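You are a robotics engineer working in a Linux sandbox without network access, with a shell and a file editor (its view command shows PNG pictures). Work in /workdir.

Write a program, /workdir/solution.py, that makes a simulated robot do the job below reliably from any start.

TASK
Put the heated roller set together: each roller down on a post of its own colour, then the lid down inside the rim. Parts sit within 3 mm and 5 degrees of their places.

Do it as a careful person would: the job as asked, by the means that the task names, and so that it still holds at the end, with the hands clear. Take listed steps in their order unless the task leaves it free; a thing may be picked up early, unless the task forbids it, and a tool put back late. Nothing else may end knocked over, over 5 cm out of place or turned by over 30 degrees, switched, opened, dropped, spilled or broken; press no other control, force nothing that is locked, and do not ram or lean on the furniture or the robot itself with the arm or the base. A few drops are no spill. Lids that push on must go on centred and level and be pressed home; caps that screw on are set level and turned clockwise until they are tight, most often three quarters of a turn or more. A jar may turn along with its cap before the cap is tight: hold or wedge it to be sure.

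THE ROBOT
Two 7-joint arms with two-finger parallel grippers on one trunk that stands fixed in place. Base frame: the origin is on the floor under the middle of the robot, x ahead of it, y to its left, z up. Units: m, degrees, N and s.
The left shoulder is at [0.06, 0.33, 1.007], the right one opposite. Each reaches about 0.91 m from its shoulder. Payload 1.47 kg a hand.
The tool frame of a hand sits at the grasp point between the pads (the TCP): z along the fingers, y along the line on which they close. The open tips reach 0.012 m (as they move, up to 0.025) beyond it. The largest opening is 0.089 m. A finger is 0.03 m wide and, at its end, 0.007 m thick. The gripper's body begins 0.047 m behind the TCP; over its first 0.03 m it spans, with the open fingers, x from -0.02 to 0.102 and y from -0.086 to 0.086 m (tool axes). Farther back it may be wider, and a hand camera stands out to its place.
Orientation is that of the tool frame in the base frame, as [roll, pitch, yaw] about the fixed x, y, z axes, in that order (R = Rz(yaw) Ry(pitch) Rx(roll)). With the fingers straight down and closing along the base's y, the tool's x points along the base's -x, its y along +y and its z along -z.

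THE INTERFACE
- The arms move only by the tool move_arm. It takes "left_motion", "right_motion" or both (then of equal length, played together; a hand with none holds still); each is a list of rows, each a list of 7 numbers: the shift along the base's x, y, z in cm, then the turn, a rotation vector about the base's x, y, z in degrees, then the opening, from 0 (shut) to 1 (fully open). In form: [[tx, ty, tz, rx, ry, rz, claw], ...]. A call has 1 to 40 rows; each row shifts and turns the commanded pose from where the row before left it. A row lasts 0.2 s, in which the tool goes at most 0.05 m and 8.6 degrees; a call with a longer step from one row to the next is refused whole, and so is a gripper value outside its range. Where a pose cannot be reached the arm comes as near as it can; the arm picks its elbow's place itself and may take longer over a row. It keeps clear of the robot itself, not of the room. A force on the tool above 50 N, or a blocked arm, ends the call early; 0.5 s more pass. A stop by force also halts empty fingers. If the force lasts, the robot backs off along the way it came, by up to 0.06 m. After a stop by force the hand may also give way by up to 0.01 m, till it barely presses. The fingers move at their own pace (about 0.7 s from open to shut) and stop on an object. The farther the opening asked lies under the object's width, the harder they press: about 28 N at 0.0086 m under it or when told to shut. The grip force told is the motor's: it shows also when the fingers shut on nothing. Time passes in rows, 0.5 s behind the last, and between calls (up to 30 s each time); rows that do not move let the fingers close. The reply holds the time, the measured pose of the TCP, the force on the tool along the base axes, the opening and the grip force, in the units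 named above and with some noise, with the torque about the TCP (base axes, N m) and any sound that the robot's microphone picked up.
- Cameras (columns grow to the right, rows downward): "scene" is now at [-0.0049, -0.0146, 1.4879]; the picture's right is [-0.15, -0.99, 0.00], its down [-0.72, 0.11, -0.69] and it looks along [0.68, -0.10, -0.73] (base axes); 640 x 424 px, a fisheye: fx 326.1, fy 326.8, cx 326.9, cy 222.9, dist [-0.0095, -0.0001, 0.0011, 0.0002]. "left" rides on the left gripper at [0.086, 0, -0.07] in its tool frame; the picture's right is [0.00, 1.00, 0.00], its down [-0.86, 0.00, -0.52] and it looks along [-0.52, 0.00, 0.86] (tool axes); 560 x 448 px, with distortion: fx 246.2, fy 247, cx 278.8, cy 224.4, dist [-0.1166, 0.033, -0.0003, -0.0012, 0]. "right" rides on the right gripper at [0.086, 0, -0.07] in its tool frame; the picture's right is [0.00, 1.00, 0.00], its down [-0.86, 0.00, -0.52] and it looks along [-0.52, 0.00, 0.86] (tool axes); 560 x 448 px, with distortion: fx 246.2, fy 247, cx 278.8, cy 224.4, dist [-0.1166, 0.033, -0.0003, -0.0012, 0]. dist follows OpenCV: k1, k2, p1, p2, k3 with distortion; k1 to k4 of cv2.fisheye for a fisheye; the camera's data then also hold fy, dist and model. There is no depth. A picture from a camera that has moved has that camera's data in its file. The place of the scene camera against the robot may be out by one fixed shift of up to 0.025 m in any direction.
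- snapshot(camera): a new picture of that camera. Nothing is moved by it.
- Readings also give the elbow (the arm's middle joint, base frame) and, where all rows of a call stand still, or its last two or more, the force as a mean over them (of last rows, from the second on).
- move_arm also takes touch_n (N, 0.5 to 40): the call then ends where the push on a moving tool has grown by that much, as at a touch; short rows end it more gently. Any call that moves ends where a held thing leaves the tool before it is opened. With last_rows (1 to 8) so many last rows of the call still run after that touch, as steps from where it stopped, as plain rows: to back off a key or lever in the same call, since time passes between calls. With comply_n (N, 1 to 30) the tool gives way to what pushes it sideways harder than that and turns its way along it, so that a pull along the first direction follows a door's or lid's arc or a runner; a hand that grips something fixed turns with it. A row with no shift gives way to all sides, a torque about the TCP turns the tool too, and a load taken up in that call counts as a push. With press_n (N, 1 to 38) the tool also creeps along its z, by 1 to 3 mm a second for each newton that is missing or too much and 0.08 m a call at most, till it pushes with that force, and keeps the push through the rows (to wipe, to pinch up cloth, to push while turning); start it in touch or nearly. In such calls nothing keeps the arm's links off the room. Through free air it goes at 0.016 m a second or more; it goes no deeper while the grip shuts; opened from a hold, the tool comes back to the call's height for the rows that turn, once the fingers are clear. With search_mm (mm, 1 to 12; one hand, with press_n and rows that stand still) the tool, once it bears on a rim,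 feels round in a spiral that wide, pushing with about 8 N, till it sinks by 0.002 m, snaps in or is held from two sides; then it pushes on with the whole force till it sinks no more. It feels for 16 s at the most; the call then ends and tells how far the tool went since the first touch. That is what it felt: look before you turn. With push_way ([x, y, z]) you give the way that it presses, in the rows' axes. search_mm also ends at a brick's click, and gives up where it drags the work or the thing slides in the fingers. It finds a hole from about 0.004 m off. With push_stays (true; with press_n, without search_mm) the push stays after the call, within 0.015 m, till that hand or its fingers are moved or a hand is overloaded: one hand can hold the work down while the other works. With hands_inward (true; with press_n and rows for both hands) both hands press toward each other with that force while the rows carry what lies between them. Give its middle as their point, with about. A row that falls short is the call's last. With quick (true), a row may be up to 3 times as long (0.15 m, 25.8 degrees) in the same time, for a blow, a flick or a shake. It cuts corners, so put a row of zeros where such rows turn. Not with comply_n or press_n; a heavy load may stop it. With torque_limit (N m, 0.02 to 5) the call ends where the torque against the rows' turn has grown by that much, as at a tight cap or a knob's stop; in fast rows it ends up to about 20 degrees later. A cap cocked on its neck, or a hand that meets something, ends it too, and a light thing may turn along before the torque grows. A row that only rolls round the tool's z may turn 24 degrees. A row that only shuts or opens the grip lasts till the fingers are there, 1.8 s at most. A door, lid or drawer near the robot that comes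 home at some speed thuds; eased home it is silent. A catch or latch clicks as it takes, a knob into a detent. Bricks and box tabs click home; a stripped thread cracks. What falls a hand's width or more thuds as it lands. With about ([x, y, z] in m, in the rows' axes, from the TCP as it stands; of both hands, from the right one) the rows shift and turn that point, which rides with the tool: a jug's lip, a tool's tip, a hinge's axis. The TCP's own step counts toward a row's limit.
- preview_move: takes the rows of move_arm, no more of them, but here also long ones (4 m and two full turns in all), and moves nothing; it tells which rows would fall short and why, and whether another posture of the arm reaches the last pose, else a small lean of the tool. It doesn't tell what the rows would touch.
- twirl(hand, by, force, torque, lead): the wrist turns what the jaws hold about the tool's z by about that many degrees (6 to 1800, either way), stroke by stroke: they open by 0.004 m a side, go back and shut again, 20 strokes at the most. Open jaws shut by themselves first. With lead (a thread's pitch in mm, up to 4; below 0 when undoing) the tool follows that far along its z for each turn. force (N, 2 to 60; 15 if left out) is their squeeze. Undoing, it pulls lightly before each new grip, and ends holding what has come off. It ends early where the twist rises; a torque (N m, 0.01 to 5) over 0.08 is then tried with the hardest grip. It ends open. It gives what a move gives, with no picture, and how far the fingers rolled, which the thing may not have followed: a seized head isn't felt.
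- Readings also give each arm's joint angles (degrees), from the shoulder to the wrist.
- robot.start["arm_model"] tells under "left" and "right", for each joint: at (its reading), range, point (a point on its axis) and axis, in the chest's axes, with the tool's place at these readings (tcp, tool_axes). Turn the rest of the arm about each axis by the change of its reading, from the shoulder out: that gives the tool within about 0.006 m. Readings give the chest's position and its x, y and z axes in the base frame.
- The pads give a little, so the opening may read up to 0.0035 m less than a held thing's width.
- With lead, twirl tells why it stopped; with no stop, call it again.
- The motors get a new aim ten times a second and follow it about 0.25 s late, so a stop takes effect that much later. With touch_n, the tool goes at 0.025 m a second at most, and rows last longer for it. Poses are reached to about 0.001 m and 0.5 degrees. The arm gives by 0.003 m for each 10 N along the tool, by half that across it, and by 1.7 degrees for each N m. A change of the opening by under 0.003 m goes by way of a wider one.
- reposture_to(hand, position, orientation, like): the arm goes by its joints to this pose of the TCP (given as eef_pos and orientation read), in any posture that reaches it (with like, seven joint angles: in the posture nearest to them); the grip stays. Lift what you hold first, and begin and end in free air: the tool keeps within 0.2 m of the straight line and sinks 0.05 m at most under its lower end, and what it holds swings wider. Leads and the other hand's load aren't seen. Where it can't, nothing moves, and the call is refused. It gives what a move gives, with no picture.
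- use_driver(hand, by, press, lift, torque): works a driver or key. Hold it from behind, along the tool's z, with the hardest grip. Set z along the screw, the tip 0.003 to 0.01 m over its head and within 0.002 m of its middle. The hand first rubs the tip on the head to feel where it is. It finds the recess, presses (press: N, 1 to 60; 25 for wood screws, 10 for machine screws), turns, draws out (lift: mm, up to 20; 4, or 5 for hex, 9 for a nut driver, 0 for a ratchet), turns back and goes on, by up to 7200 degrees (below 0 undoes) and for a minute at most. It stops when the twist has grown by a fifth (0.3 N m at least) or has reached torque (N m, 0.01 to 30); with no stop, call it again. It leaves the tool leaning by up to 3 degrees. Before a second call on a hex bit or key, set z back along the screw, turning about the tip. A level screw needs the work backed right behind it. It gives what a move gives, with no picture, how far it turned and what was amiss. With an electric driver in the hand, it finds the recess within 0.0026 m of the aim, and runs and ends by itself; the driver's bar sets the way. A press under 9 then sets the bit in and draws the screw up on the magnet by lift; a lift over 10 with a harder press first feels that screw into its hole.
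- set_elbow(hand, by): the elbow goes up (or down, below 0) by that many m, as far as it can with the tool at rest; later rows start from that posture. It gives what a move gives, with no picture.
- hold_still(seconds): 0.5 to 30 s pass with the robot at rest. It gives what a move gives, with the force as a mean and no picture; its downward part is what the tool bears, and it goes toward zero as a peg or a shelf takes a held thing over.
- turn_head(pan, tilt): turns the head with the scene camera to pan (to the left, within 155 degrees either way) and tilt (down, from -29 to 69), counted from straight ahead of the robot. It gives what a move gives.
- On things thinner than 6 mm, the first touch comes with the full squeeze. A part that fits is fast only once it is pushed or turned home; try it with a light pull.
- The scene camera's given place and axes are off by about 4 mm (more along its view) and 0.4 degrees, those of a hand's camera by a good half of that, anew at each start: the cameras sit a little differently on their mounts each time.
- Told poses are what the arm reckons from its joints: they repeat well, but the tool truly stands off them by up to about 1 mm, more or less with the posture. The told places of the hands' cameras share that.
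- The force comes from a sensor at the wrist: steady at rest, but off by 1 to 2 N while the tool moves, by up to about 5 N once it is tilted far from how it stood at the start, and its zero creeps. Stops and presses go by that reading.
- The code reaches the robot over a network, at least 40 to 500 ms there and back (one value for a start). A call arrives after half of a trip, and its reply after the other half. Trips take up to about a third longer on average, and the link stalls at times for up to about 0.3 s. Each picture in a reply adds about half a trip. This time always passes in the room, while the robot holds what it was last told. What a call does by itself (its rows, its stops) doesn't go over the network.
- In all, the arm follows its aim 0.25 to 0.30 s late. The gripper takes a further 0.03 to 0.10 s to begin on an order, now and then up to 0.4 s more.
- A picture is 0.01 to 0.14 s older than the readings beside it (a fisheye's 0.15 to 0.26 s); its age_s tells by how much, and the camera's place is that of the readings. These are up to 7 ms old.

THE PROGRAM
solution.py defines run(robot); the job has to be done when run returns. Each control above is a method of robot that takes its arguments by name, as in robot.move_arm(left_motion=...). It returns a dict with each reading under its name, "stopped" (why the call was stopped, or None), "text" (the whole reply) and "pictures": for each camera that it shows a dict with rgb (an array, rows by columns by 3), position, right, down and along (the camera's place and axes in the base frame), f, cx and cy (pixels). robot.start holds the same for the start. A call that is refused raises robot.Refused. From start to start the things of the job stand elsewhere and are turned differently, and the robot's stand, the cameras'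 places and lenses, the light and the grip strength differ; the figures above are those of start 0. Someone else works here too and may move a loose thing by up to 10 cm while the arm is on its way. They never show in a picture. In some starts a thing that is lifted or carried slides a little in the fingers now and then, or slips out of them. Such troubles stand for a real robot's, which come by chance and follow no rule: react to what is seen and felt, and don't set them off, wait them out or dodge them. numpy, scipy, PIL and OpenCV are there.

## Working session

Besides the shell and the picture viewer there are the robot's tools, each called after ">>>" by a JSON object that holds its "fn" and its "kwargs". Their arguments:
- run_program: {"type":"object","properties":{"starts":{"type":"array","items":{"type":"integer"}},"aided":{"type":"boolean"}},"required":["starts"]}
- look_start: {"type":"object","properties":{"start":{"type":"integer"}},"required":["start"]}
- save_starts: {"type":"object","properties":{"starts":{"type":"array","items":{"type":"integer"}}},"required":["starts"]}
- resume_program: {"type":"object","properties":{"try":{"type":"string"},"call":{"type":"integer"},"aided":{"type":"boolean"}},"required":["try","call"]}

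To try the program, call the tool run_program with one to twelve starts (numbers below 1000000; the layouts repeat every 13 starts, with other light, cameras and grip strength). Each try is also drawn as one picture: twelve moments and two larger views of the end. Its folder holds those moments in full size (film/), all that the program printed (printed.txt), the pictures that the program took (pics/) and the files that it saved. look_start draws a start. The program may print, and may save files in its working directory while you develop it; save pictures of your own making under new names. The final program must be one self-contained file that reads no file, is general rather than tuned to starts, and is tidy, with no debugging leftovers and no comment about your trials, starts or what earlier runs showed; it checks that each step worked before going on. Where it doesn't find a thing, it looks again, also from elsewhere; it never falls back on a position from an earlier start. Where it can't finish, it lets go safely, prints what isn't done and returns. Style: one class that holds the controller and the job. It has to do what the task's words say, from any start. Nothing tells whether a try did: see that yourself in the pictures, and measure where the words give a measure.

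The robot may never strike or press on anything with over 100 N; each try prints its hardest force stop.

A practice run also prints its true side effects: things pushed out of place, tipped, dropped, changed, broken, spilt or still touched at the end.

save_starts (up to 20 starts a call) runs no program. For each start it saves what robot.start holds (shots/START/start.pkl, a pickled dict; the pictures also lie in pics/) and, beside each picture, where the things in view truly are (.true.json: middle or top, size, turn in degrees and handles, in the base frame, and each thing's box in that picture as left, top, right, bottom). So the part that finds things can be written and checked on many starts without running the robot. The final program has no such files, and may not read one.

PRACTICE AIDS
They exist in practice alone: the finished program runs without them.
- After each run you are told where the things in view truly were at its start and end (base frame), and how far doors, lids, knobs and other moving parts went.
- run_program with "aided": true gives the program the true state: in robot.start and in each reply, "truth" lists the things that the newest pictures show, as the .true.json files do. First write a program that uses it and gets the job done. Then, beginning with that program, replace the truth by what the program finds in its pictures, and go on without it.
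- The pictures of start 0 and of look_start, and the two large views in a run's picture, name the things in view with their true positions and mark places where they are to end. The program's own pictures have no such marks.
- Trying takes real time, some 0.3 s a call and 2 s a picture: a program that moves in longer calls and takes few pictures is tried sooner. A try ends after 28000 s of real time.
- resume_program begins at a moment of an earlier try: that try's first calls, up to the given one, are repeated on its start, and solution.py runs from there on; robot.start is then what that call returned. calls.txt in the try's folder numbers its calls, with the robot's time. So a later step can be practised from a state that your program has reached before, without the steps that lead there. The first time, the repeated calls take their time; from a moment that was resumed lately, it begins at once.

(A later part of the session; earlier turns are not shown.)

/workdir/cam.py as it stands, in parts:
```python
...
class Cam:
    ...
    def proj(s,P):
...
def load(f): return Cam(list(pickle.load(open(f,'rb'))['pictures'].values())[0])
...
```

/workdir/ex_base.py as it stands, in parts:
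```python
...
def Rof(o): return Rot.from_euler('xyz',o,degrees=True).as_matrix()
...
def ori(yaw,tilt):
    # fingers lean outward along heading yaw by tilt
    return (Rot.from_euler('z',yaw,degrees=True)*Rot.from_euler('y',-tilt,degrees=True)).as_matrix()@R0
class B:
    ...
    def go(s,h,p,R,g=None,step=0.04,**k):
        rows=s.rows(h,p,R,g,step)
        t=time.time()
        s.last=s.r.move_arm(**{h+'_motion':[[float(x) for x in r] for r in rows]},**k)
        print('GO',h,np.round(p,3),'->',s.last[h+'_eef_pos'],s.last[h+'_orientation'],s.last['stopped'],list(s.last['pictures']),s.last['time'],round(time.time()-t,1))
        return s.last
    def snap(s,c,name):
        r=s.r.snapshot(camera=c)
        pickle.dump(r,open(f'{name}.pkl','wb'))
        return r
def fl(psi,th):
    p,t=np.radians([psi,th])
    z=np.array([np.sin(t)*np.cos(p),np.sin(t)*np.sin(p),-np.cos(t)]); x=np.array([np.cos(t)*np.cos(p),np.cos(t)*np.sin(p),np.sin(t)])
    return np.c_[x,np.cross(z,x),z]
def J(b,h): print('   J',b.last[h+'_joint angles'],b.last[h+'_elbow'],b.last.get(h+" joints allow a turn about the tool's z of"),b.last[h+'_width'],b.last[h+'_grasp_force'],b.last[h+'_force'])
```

```bash
cd /workdir; head -40 runs/004_start1/printed.txt | cut -c1-420; cat > mont.py <<'E'
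import sys,cv2,numpy as np,pickle
def get(f):
    if f.endswith('.pkl'): return list(pickle.load(open(f,'rb'))['pictures'].values())[0]['rgb'][...,::-1]
    return cv2.imread(f)
cols=int(sys.argv[1]); sc=float(sys.argv[2]); I=[]
for f in sys.argv[3:]:
    im=cv2.resize(np.ascontiguousarray(get(f)),(int(560*sc),int(448*sc)),interpolation=cv2.INTER_CUBIC if sc>1 else cv2.INTER_AREA)
    cv2.putText(im,f.split('/')[-1],(4,14),0,0.5,(0,255,255),1); I.append(im)
while len(I)%cols: I.append(I[0]*0)
cv2.imwrite('m.png',np.vstack([np.hstack(I[i:i+cols]) for i in range(0,len(I),cols)]))
E
python3 mont.py 3 1 runs/004_start1/{g0,g2,g3,g4,g5,h0,h1,h2,h3}.pkl
```

```text
   J [27.3, -6.3, 2.0, 110.5, 0.2, 75.7, -150.8] [0.0772, 0.3191, 1.304] None 0.0889 0.1 [0.0, 0.0, 0.0]
   J [75.9, -40.9, -40.8, 118.3, -25.4, 94.4, -139.4] [0.0538, -0.4951, 1.2542] None 0.0889 0.1 [0.0, 0.0, 0.0]
GO left [0.5  0.3  1.03] -> [0.4994, 0.3005, 1.0301] [-179.9, 0.1, 179.9] None [] 1.8 0.6
   J [16.5, -7.6, -12.0, 114.7, -1.5, 72.7, -175.0] [0.075, 0.3371, 1.3041] [0.0, -350.0] 0.0889 0.1 [-0.1, 0.3, -0.2]
{'stopped': None, 'text': 'every row is in reach', 'every row is in reach': '', 'pictures': {}}
left hand would fall short: row 1, 2 (row 1: joint 7 at its end (1 is at the shoulder); short by 0.0 m and 33.0 degrees; another posture of the arm reaches the last pose)
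every row is in reach
left hand would fall short: row 1 (row 1: the arm is stretched; short by 0.176 m and 0.0 degrees; no clear posture reaches the last pose from here)
GO right [ 0.5 -0.1  1. ] -> [0.4998, -0.1004, 0.9995] [179.8, 0.2, 89.9] None [] 5.4 0.9
   J [69.8, 5.3, -43.8, 107.0, 3.7, 69.1, -65.1] [0.1161, -0.2821, 1.2949] [280.0, -110.0] 0.0889 0.0 [0.3, 0.0, 0.2]
GO left [0.5  0.12 1.  ] -> [0.5005, 0.1746, 1.0091] [-169.4, 35.3, 123.1] None [] 8.4 1.7
   J [124.9, -115.7, -48.8, 125.8, -81.9, 101.4, -175.2] [0.252, 0.536, 0.9111] [0.0, -360.0] 0.0889 0.1 [-0.2, 0.4, -0.2]
GO right [ 0.5  -0.06  0.93] -> [0.5, -0.0596, 0.9294] [-179.8, 0.0, 89.9] None [] 9.7 0.4
   J [72.1, 14.8, -44.0, 109.6, 11.9, 60.4, -66.9] [0.129, -0.235, 1.2809] [270.0, -110.0] 0.0889 0.1 [0.5, 0.0, -0.2]
GO right [ 0.5  -0.06  0.93] -> [0.4996, -0.0595, 0.9306] [-179.9, -0.1, 90.0] None [] 10.5 0.3
   J [72.1, 14.5, -44.0, 109.6, 11.7, 60.4, -66.8] [0.1281, -0.2361, 1.2808] [270.0, -110.0] 0.0889 0.1 [0.1, -0.1, 0.3]
GO right [ 0.5  -0.06  0.93] -> [0.5008, -0.0606, 0.9306] [-179.9, -0.1, 90.0] None [] 13.8 0.5
   J [72.0, 14.6, -44.0, 109.5, 11.8, 60.4, -67.0] [0.1292, -0.2362, 1.2808] [270.0, -110.0] 0.0528 0.0 [0.4, 0.7, 0.4]
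GO right [ 0.5  -0.06  0.93] -> [0.4998, -0.0605, 0.9296] [-179.9, -0.1, 90.0] None [] 17.1 0.7
   J [72.0, 14.5, -44.0, 109.8, 11.7, 60.2, -66.9] [0.1289, -0.2369, 1.2809] [270.0, -110.0] 0.0308 0.0 [0.8, 0.3, 0.4]
GO right [ 0.5  -0.06  0.93] -> [0.4997, -0.0596, 0.9295] [179.6, -0.1, 90.0] None [] 20.5 0.5
   J [72.4, 14.2, -44.0, 110.2, 11.3, 59.5, -66.5] [0.1281, -0.2371, 1.2819] [270.0, -110.0] 0.0 18.8 [0.5, -0.2, 0.1]
GO right [ 0.5  -0.06  0.93] -> [0.4999, -0.0593, 0.9295] [-179.7, 0.2, 0.0] None [] 25.4 0.9
   J [83.8, 19.1, -57.9, 109.3, 18.8, 61.7, 18.2] [0.1171, -0.2131, 1.2751] [180.0, -200.0] 0.0444 0.1 [0.2, -0.1, 0.1]
GO right [ 0.5  -0.06  0.98] -> [0.5, -0.0601, 0.9798] [179.9, 0.0, 0.2] None [] 26.7 0.4
   J [85.0, 15.3, -59.3, 104.2, 14.0, 68.6, 21.2] [0.1141, -0.2311, 1.283] [180.0, -200.0] 0.0444 0.1 [-0.1, 0.5, -0.1]
GO left [0.5  0.35 1.  ] -> [0.4994, 0.1744, 1.0094] [-169.5, 35.3, 122.6] None [] 27.8 0.4
   J [124.9, -115.6, -48.8, 125.7, -81.6, 101.4, -175.6] [0.2519, 0.5359, 0.912] [0.0, -360.0] 0.0889 0.0 [-0.4, 0.3, -0.3]
GO right [ 0.68 -0.2   0.98] -> [0.6803, -0.1999, 0.9801] [-179.8, -24.8, -0.1] None [] 29.7 0.9
   J [61.6, 24.6, -55.1, 103.7, 23.5, 38.8, -2.0] [0.1689, -0.2188, 1.2609] [200.0, -190.0] 0.0889 0.0 [0.0, 0.3, 0.6]
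GO right [ 0.7 -0.2  0.9] -> [0.6994, -0.2006, 0.8993] [179.8, -30.3, 0.1] None [] 31.3 0.5
   J [54.8, 32.1, -45.3, 108.5, 35.1, 21.3, -9.9] [0.198, -0.1989, 1.2361] [200.0, -230.0] 0.0889 0.1 [0.1, 0.2, -0.3]
GO right [ 0.65 -0.48  0.93] -> [0.6502, -0.479, 0.9302] [-179.9, -25.0, -10.0] None [] 33.8 0.8
   J [33.9, 22.1, -51.8, 113.3, 36.3, 31.6, -29.7] [0.1991, -0.2859, 1.266] [220.0, -160.0] 0.0889 0.1 [0.4, 0.5, -0.4]
GO right [ 0.65 -0.48  0.9 ] -> [0.65, -0.4808, 0.9] [179.9, 0.3, -9.1] None [] 35.5 0.7
   J [20.0, 39.6, -47.3, 85.2, 30.0, 68.8, -22.6] [0.274, -0.2929, 1.2099] [210.0, -170.0] 0.0889 0.0 [0.3, 0.5, 0.1]
GO left [0.65 0.1  0.98] -> [0.4997, 0.1733, 1.0104] [-169.8, 34.9, 122.4] None [] 36.6 0.4
   J [125.9, -115.6, -48.1, 125.4, -82.0, 102.3, -175.2] [0.2551, 0.534, 0.912] [0.0, -360.0] 0.0889 0.2 [-0.2, 0.4, 0.0]
GO left [0.771 0.073 0.85 ] -> [0.4998, 0.1726, 1.0104] [-169.8, 34.8, 122.4] None [] 37.8 0.4
   J [126.0, -115.5, -48.2, 125.3, -82.0, 102.3, -175.2] [0.256, 0.533, 0.9121] [0.0, -360.0] 0.0581 0.0 [-0.2, 0.0, -0.1]
```

View /workdir/m.png

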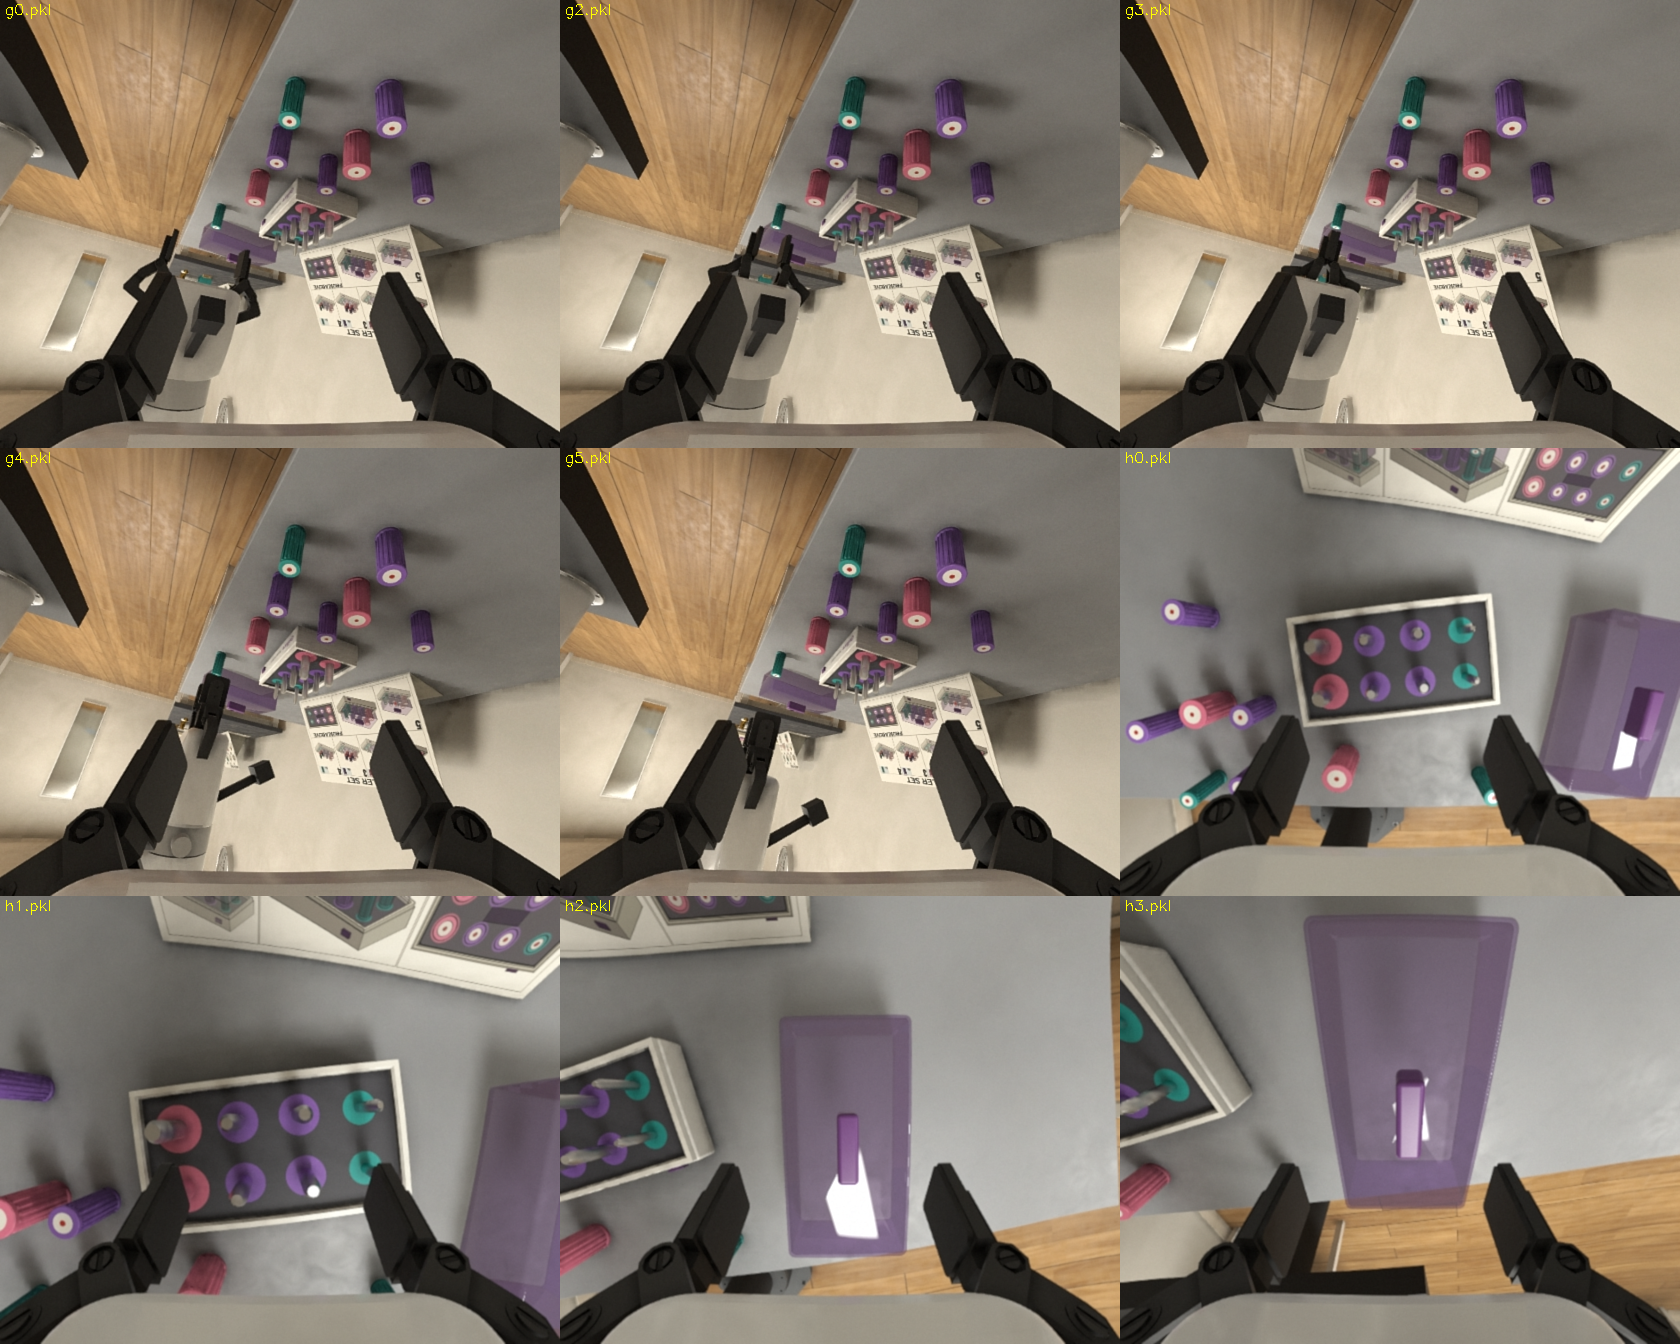

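```bash
cd /workdir; cat ex_base.py > solution.py; cat >> solution.py <<'E'
def run(robot):
    b=B(robot)
    b.go('left',[0.45,0.25,1.03],ori(90,0))
    b.go('left',[0.45,0.25,1.03],fl(0,0));J(b,'left')
    b.go('right',[0.5,-0.1,1.0],ori(-90,0))
    b.go('right',[0.5,-0.1,1.0],fl(0,0))
    # left camera looks along -y at the right hand
    b.go('left',[0.55,0.12,0.96],fl(-80,100));J(b,'left')
    b.go('right',[0.57,-0.04,1.02],fl(0,0),0.5); b.snap('left','g0')
    for i,g in enumerate((1,0.6,0.35,0.0)):
        b.go('right',[0.57,-0.04,1.02],fl(-80,0),g); robot.hold_still(seconds=1); b.snap('left',f'g{i+1}'); J(b,'right')
    b.go('right',[0.55,-0.35,1.0],fl(0,20),1)
    b.go('left',[0.65,0.1,0.98],fl(-20,30));J(b,'left'); b.snap('left','h4')
    b.go('left',[0.771,0.073,0.85],fl(-20,30),0.65);J(b,'left'); b.snap('left','h5')
    b.go('left',[0.771,0.073,0.797],fl(-20,30),0.65);J(b,'left'); b.snap('left','h6')
    b.go('left',[0.771,0.073,0.797],fl(-20,30),0.0);J(b,'left'); b.snap('left','h7')
    b.go('left',[0.771,0.073,0.88],fl(-20,30),0.0);J(b,'left'); b.snap('left','h8')
    b.go('left',[0.62,0.05,1.08],fl(-80,120),0.0);J(b,'left'); b.snap('left','h9')
    b.go('right',[0.62,-0.15,0.95],fl(80,110),1);J(b,'right'); b.snap('right','h10')
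    b.go('right',[0.62,-0.15,0.95],fl(80,140),1);J(b,'right'); b.snap('right','h11')
E
```

```text
(no output)
```

>>> {"fn": "run_program", "kwargs": {"starts": [1]}}

```text
start 1: the program ran to its end; ended at 56 s after 36 calls; force stops 0; side effects: hr roller3 is still touched; picture: runs/005_start1/film.png
truly, at the start (base frame, m): roller heater middle [0.706, -0.196, 0.785], turned -83.0 degrees; large roller middle [0.645, 0.059, 0.771], turned -129.0 degrees; large roller middle [0.566, -0.124, 0.771], turned -90.0 degrees; medium roller middle [0.547, 0.006, 0.771], turned -1.0 degrees; medium roller middle [0.771, 0.073, 0.771], turned -15.0 degrees; medium roller middle [0.643, -0.007, 0.771], turned 143.0 degrees; medium roller middle [0.62, 0.141, 0.771], turned -53.0 degrees; small roller middle [0.525, 0.083, 0.771], turned -151.0 degrees; small roller middle [0.538, -0.321, 0.771], turned -95.0 degrees; heater lid middle [0.652, -0.488, 0.789], turned 171.0 degrees
truly, at the end (base frame, m): roller heater middle [0.706, -0.196, 0.785], turned -83.0 degrees; large roller middle [0.645, 0.059, 0.771], turned -129.0 degrees; large roller middle [0.566, -0.124, 0.771], turned -90.0 degrees; medium roller middle [0.547, 0.006, 0.771], turned -1.0 degrees; medium roller middle [0.623, 0.027, 1.081], turned 15.0 degrees; medium roller middle [0.643, -0.007, 0.771], turned 143.0 degrees; medium roller middle [0.62, 0.141, 0.771], turned -53.0 degrees; small roller middle [0.525, 0.083, 0.771], turned -151.0 degrees; small roller middle [0.548, -0.294, 0.753], turned -15.0 degrees; heater lid middle [0.652, -0.488, 0.789], turned 171.0 degrees; leaflet middle [1.001, -0.294, 0.873], turned -98.0 degrees
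 [0.5697, -0.0398, 1.0201] [-179.9, 0.1, -79.9] None [] 23.2 0.4
   J [71.7, 35.0, -61.7, 78.0, 30.6, 84.4, 91.7] [0.1629, -0.1661, 1.2329] [90.0, -280.0] 0.0528 0.0 [0.1, 0.3, 0.0]
GO right [ 0.57 -0.04  1.02] -> [0.5706, -0.0407, 1.0198] [-180.0, -0.4, -79.9] None [] 26.5 0.5
   J [71.5, 35.3, -61.6, 77.5, 30.4, 84.8, 91.8] [0.1641, -0.1651, 1.2319] [90.0, -280.0] 0.0308 0.1 [0.3, 0.4, 0.2]
GO right [ 0.57 -0.04  1.02] -> [0.5697, -0.0401, 1.0201] [-179.9, 0.1, -80.4] None [] 29.8 1.0
   J [71.8, 35.0, -61.7, 78.0, 30.6, 84.4, 92.2] [0.1628, -0.1661, 1.2329] [90.0, -280.0] 0.0 18.4 [0.2, -0.1, 0.6]
GO right [ 0.55 -0.35  1.  ] -> [0.5494, -0.35, 0.9996] [179.8, -19.9, 0.3] None [] 34.6 1.6
GO left [0.65 0.1  0.98] -> [0.6501, 0.1007, 0.9805] [-179.8, -30.1, -20.4] None [] 37.9 1.9
   J [68.8, 19.7, -51.1, 109.7, 28.2, 29.6, -18.1] [0.145, 0.224, 1.272] [170.0, -210.0] 0.0889 0.0 [0.0, 0.3, -0.4]
GO left [0.771 0.073 0.85 ] -> [0.7717, 0.0738, 0.8512] [179.6, -30.2, -19.7] None [] 40.5 0.8
   J [43.7, 52.0, -32.9, 78.4, 45.8, 30.0, -26.4] [0.2661, 0.1721, 1.1531] [200.0, -210.0] 0.0581 0.1 [-0.2, 0.2, -0.3]
GO left [0.771 0.073 0.797] -> [0.7701, 0.0724, 0.7962] [-179.9, -29.8, -20.0] None [] 42.6 0.9
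   J [41.8, 56.9, -29.1, 77.8, 47.5, 25.1, -28.2] [0.2791, 0.1689, 1.1291] [200.0, -210.0] 0.0581 0.0 [-0.1, 0.3, -0.1]
GO left [0.771 0.073 0.797] -> [0.7714, 0.0733, 0.7967] [-179.9, -29.8, -20.0] None [] 44.2 0.7
   J [41.6, 57.0, -29.1, 77.4, 47.4, 25.3, -28.2] [0.279, 0.169, 1.128] [200.0, -210.0] 0.0308 22.8 [0.1, 0.2, 0.0]
GO left [0.771 0.073 0.88 ] -> [0.7713, 0.0728, 0.8804] [-180.0, -30.3, -20.0] None [] 45.8 0.8
   J [45.0, 49.8, -35.2, 78.1, 43.9, 32.8, -24.7] [0.259, 0.174, 1.1631] [200.0, -210.0] 0.0308 23.8 [0.2, 0.3, -0.4]
GO left [0.62 0.05 1.08] -> [0.6198, 0.0502, 1.0806] [0.0, -59.7, 99.9] None [] 49.5 2.4
   J [0.6, 32.3, 6.1, 109.1, 118.6, 102.1, -142.9] [0.26, 0.3221, 1.227] [30.0, -320.0] 0.0308 23.3 [-0.6, 0.3, -0.6]
GO right [ 0.62 -0.15  0.95] -> [0.6202, -0.1504, 0.9502] [-0.3, -70.0, -99.8] None [] 53.4 1.9
   J [111.7, -115.4, -93.2, 111.9, -0.4, 38.3, -105.5] [0.2059, -0.5551, 0.8788] [320.0, -70.0] 0.0884 0.2 [0.6, 0.4, 0.6]
GO right [ 0.62 -0.15  0.95] -> [0.6203, -0.1506, 0.9529] [0.7, -46.8, -100.5] stopped in row 4 (right hand): the arm was blocked; the commanded pose is now the measured one [] 55.1 1.0
   J [119.1, -115.7, -98.4, 100.8, 30.9, 57.3, -133.6] [0.232, -0.533, 0.873] [330.0, -40.0] 0.0884 0.0 [0.5, 0.4, 0.1]
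```

```bash
cd /workdir; head -14 runs/005_start1/printed.txt | cut -c1-200; python3 mont.py 4 0.9 runs/005_start1/{g0,g1,g2,g3,g4,h5,h6,h7,h8,h9,h10,h11}.pkl
```

```text
GO left [0.45 0.25 1.03] -> [0.4503, 0.2501, 1.0304] [-179.9, -0.1, -90.1] None [] 3.2 1.3
GO left [0.45 0.25 1.03] -> [0.45, 0.2496, 1.0303] [179.8, -0.1, 0.3] None [] 6.3 1.1
   J [2.2, -15.9, 8.3, 122.7, 2.5, 72.9, 9.7] [0.0301, 0.324, 1.3029] [190.0, -170.0] 0.0889 0.0 [-0.1, 0.3, -0.2]
GO right [ 0.5 -0.1  1. ] -> [0.5, -0.1002, 0.9995] [179.8, -0.1, 89.9] None [] 9.3 1.6
GO right [ 0.5 -0.1  1. ] -> [0.4996, -0.0997, 0.9999] [-179.8, -0.2, 0.1] None [] 12.4 1.2
GO left [0.55 0.12 0.96] -> [0.5511, 0.1201, 0.9598] [0.2, -80.3, 100.1] None [] 16.3 2.5
   J [25.6, 30.6, -33.1, 125.4, 108.9, 109.2, -148.1] [0.2409, 0.2751, 1.237] [70.0, -320.0] 0.0889 0.0 [-0.2, 0.0, -0.2]
GO right [ 0.57 -0.04  1.02] -> [0.5713, -0.0403, 1.0202] [179.7, 0.2, -0.1] None [] 17.6 0.6
GO right [ 0.57 -0.04  1.02] -> [0.5696, -0.0398, 1.0203] [-179.9, 0.1, -80.1] None [] 20.4 1.2
   J [71.8, 35.0, -61.8, 78.0, 30.6, 84.4, 91.9] [0.1629, -0.1661, 1.2329] [90.0, -280.0] 0.0889 0.0 [0.3, -0.1, -0.4]
GO right [ 0.57 -0.04  1.02] -> [0.5697, -0.0398, 1.0201] [-179.9, 0.1, -79.9] None [] 23.2 0.4
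   J [71.7, 35.0, -61.7, 78.0, 30.6, 84.4, 91.7] [0.1629, -0.1661, 1.2329] [90.0, -280.0] 0.0528 0.0 [0.1, 0.3, 0.0]
GO right [ 0.57 -0.04  1.02] -> [0.5706, -0.0407, 1.0198] [-180.0, -0.4, -79.9] None [] 26.5 0.5
   J [71.5, 35.3, -61.6, 77.5, 30.4, 84.8, 91.8] [0.1641, -0.1651, 1.2319] [90.0, -280.0] 0.0308 0.1 [0.3, 0.4, 0.2]
```

View /workdir/m.png

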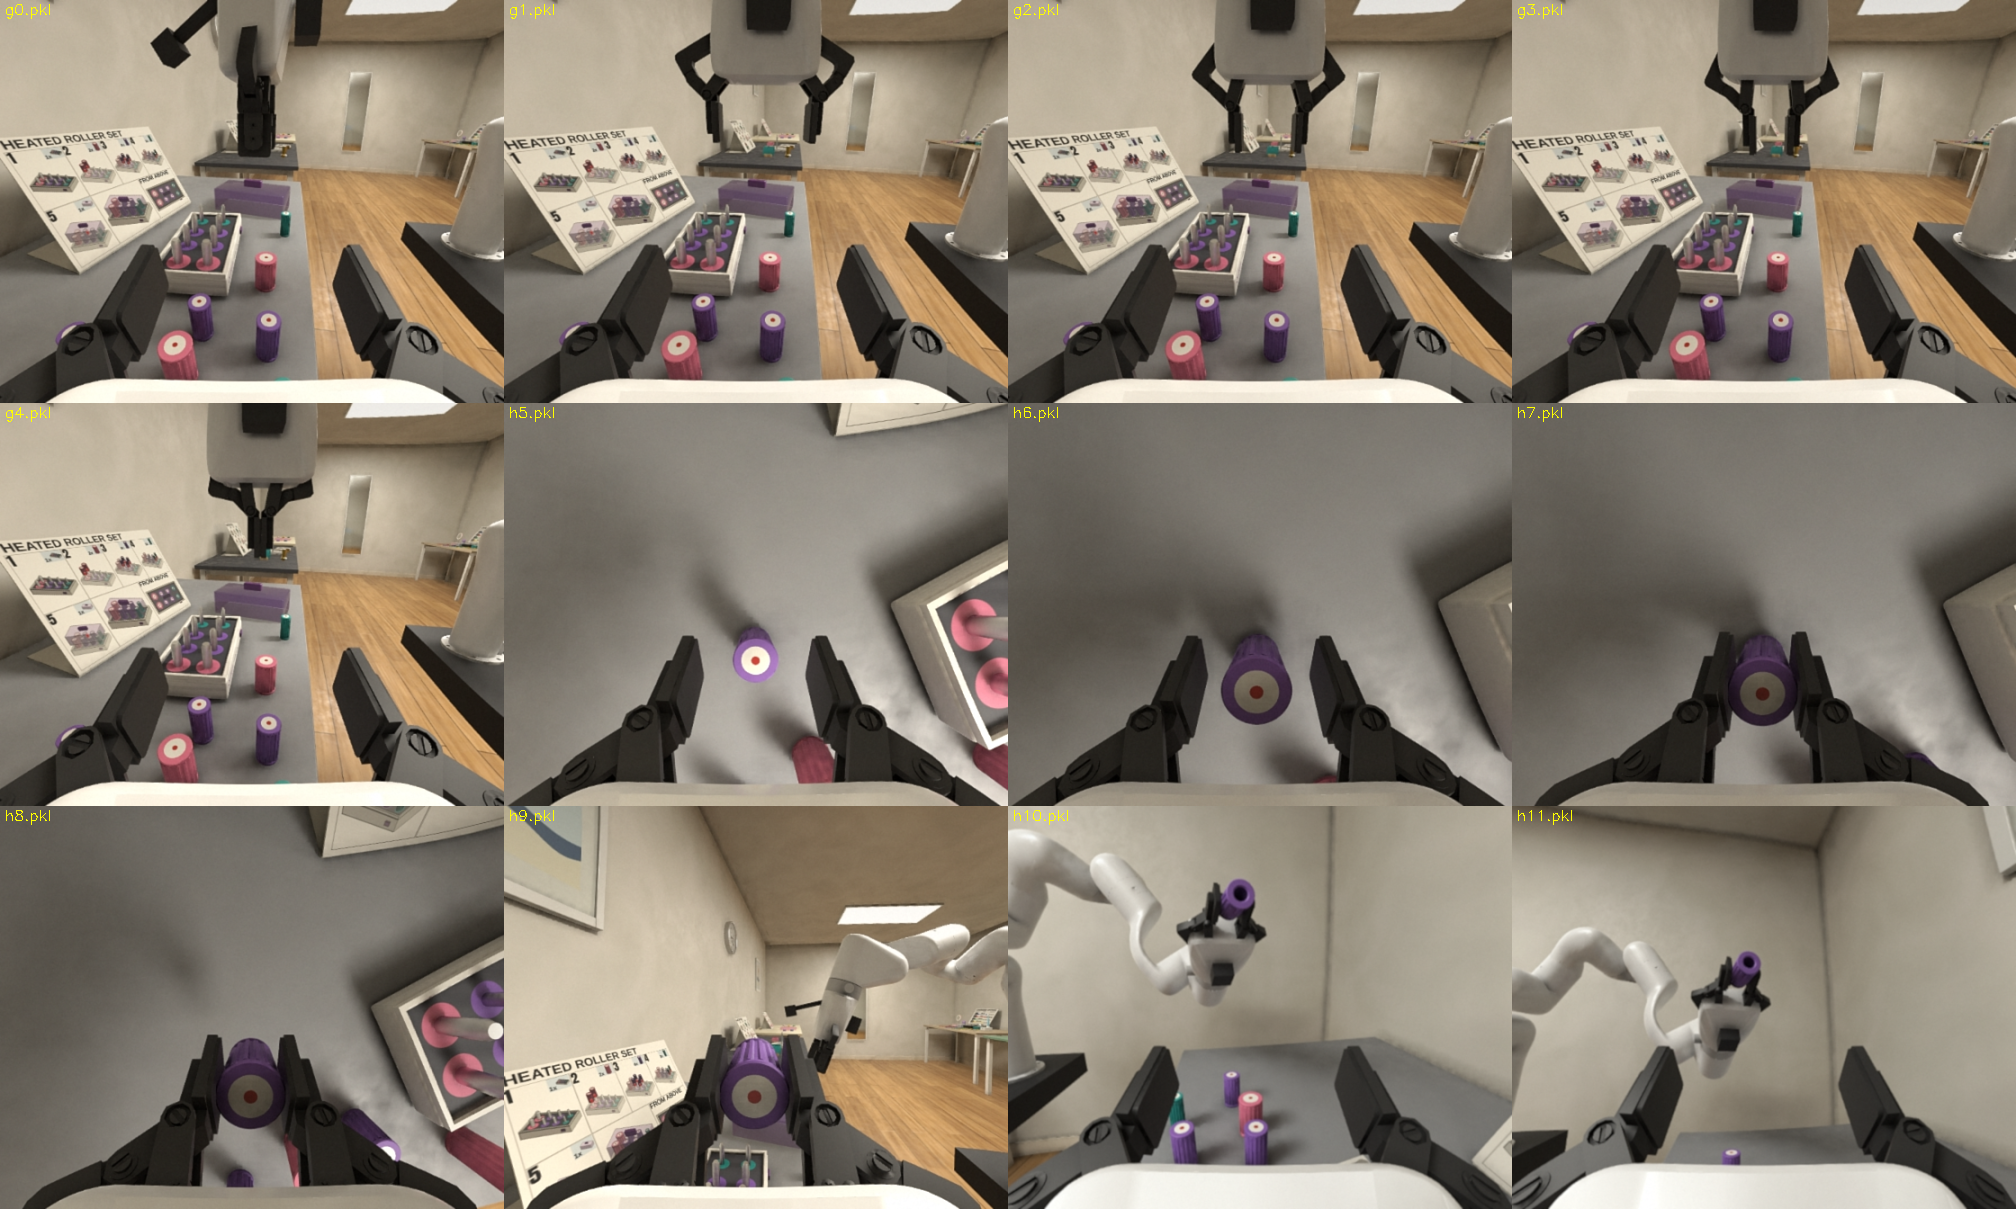

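```bash
cd /workdir; cat > t1.py <<'E'
from cam import *
from ex_base import *
def plane(f,h,o,e1,e2,w,hh,res=0.0004,grid=0.01):
    d=pickle.load(open(f,'rb')); c=Cam(list(d['pictures'].values())[0]); p=np.array(d[h+'_eef_pos']); R=Rof(d[h+'_orientation'])
    u=np.arange(-w/2,w/2,res); v=np.arange(hh[0],hh[1],res)
    P=p+(np.array(o)+u[None,:,None]*np.array(e1)+v[:,None,None]*np.array(e2))@R.T
    uv=c.proj(P).astype(np.float32); im=cv2.remap(c.rgb,uv[...,0],uv[...,1],cv2.INTER_CUBIC)
    im=(255*(im/255.)**0.6).astype(np.uint8)
    for i,a in enumerate(u):
        for j,b in enumerate(v):
            if abs(a/grid-round(a/grid))<0.015 and abs(b/grid-round(b/grid))<0.015: cv2.circle(im,(i,j),1,(255,0,0) if abs(a)<1e-4 or abs(b)<1e-4 else (0,255,0),-1)
    return im
r='runs/005_start1/'
a=[plane(r+f'g{i}.pkl','right',[-0.0,0,0],[0,1,0],[0,0,1],0.2,(-0.12,0.04)) for i in (1,2,3,4)]
a.append(plane(r+'g0.pkl','right',[0,0.0,0],[1,0,0],[0,0,1],0.2,(-0.12,0.04)))
t=np.radians(30); ax=np.array([-np.sin(t),0,np.cos(t)])
a.append(cv2.resize(plane(r+'h11.pkl','left',ax*0.057,[0,1,0],[np.cos(t),0,np.sin(t)],0.1,(-0.04,0.04),0.0002),a[0].shape[1::-1]))
cv2.imwrite('m.png',np.vstack([np.hstack(a[:3]),np.hstack(a[3:])])[...,::-1])
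E
python3 t1.py
```

```text
Traceback (most recent call last):
  File "/workdir/t1.py", line 14, in <module>
    a=[plane(r+f'g{i}.pkl','right',[-0.0,0,0],[0,1,0],[0,0,1],0.2,(-0.12,0.04)) for i in (1,2,3,4)]
       ~~~~~^^^^^^^^^^^^^^^^^^^^^^^^^^^^^^^^^^^^^^^^^^^^^^^^^^^^^^^^^^^^^^^^^^^
  File "/workdir/t1.py", line 4, in plane
    d=pickle.load(open(f,'rb')); c=Cam(list(d['pictures'].values())[0]); p=np.array(d[h+'_eef_pos']); R=Rof(d[h+'_orientation'])
                                                                                    ~^^^^^^^^^^^^^^
KeyError: 'right_eef_pos'
```

View /workdir/m.png

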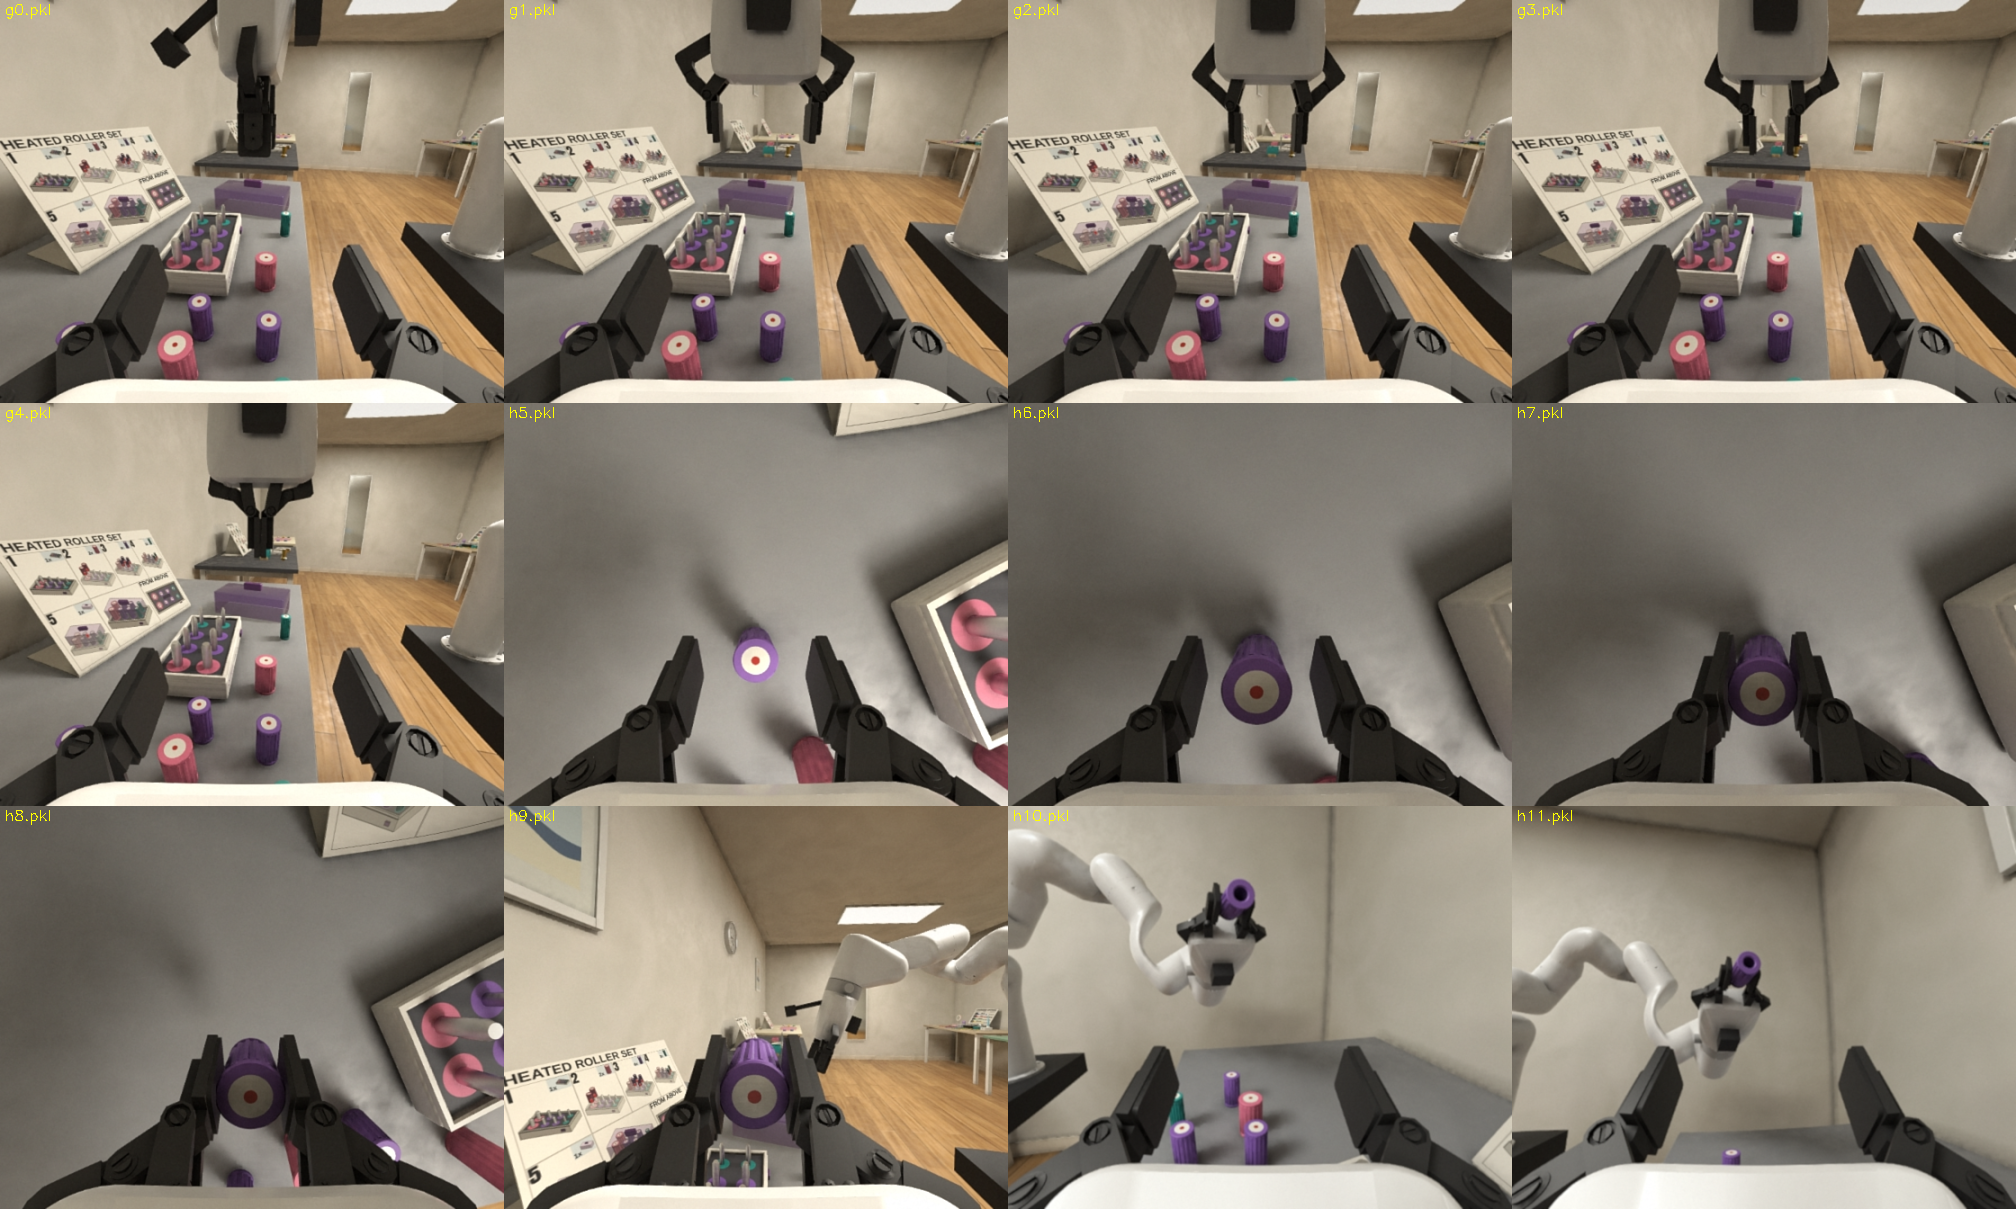

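```bash
cd /workdir; python3 - <<'E'
s=open('t1.py').read()
s=s.replace("p=np.array(d[h+'_eef_pos']); R=Rof(d[h+'_orientation'])","p,R=(np.array([0.62,0.05,1.0806]),fl(-80,120)) if h=='left' else (np.array([0.57,-0.04,1.02]),fl(0,0) if 'g0' in f else fl(-80,0))")
open('t1.py','w').write(s)
E
python3 t1.py && python3 -c "
import pickle;d=pickle.load(open('runs/005_start1/g0.pkl','rb'));print(d.keys())"
```

```text
dict_keys(['stopped', 'text', 'taken', 'pictures'])
```

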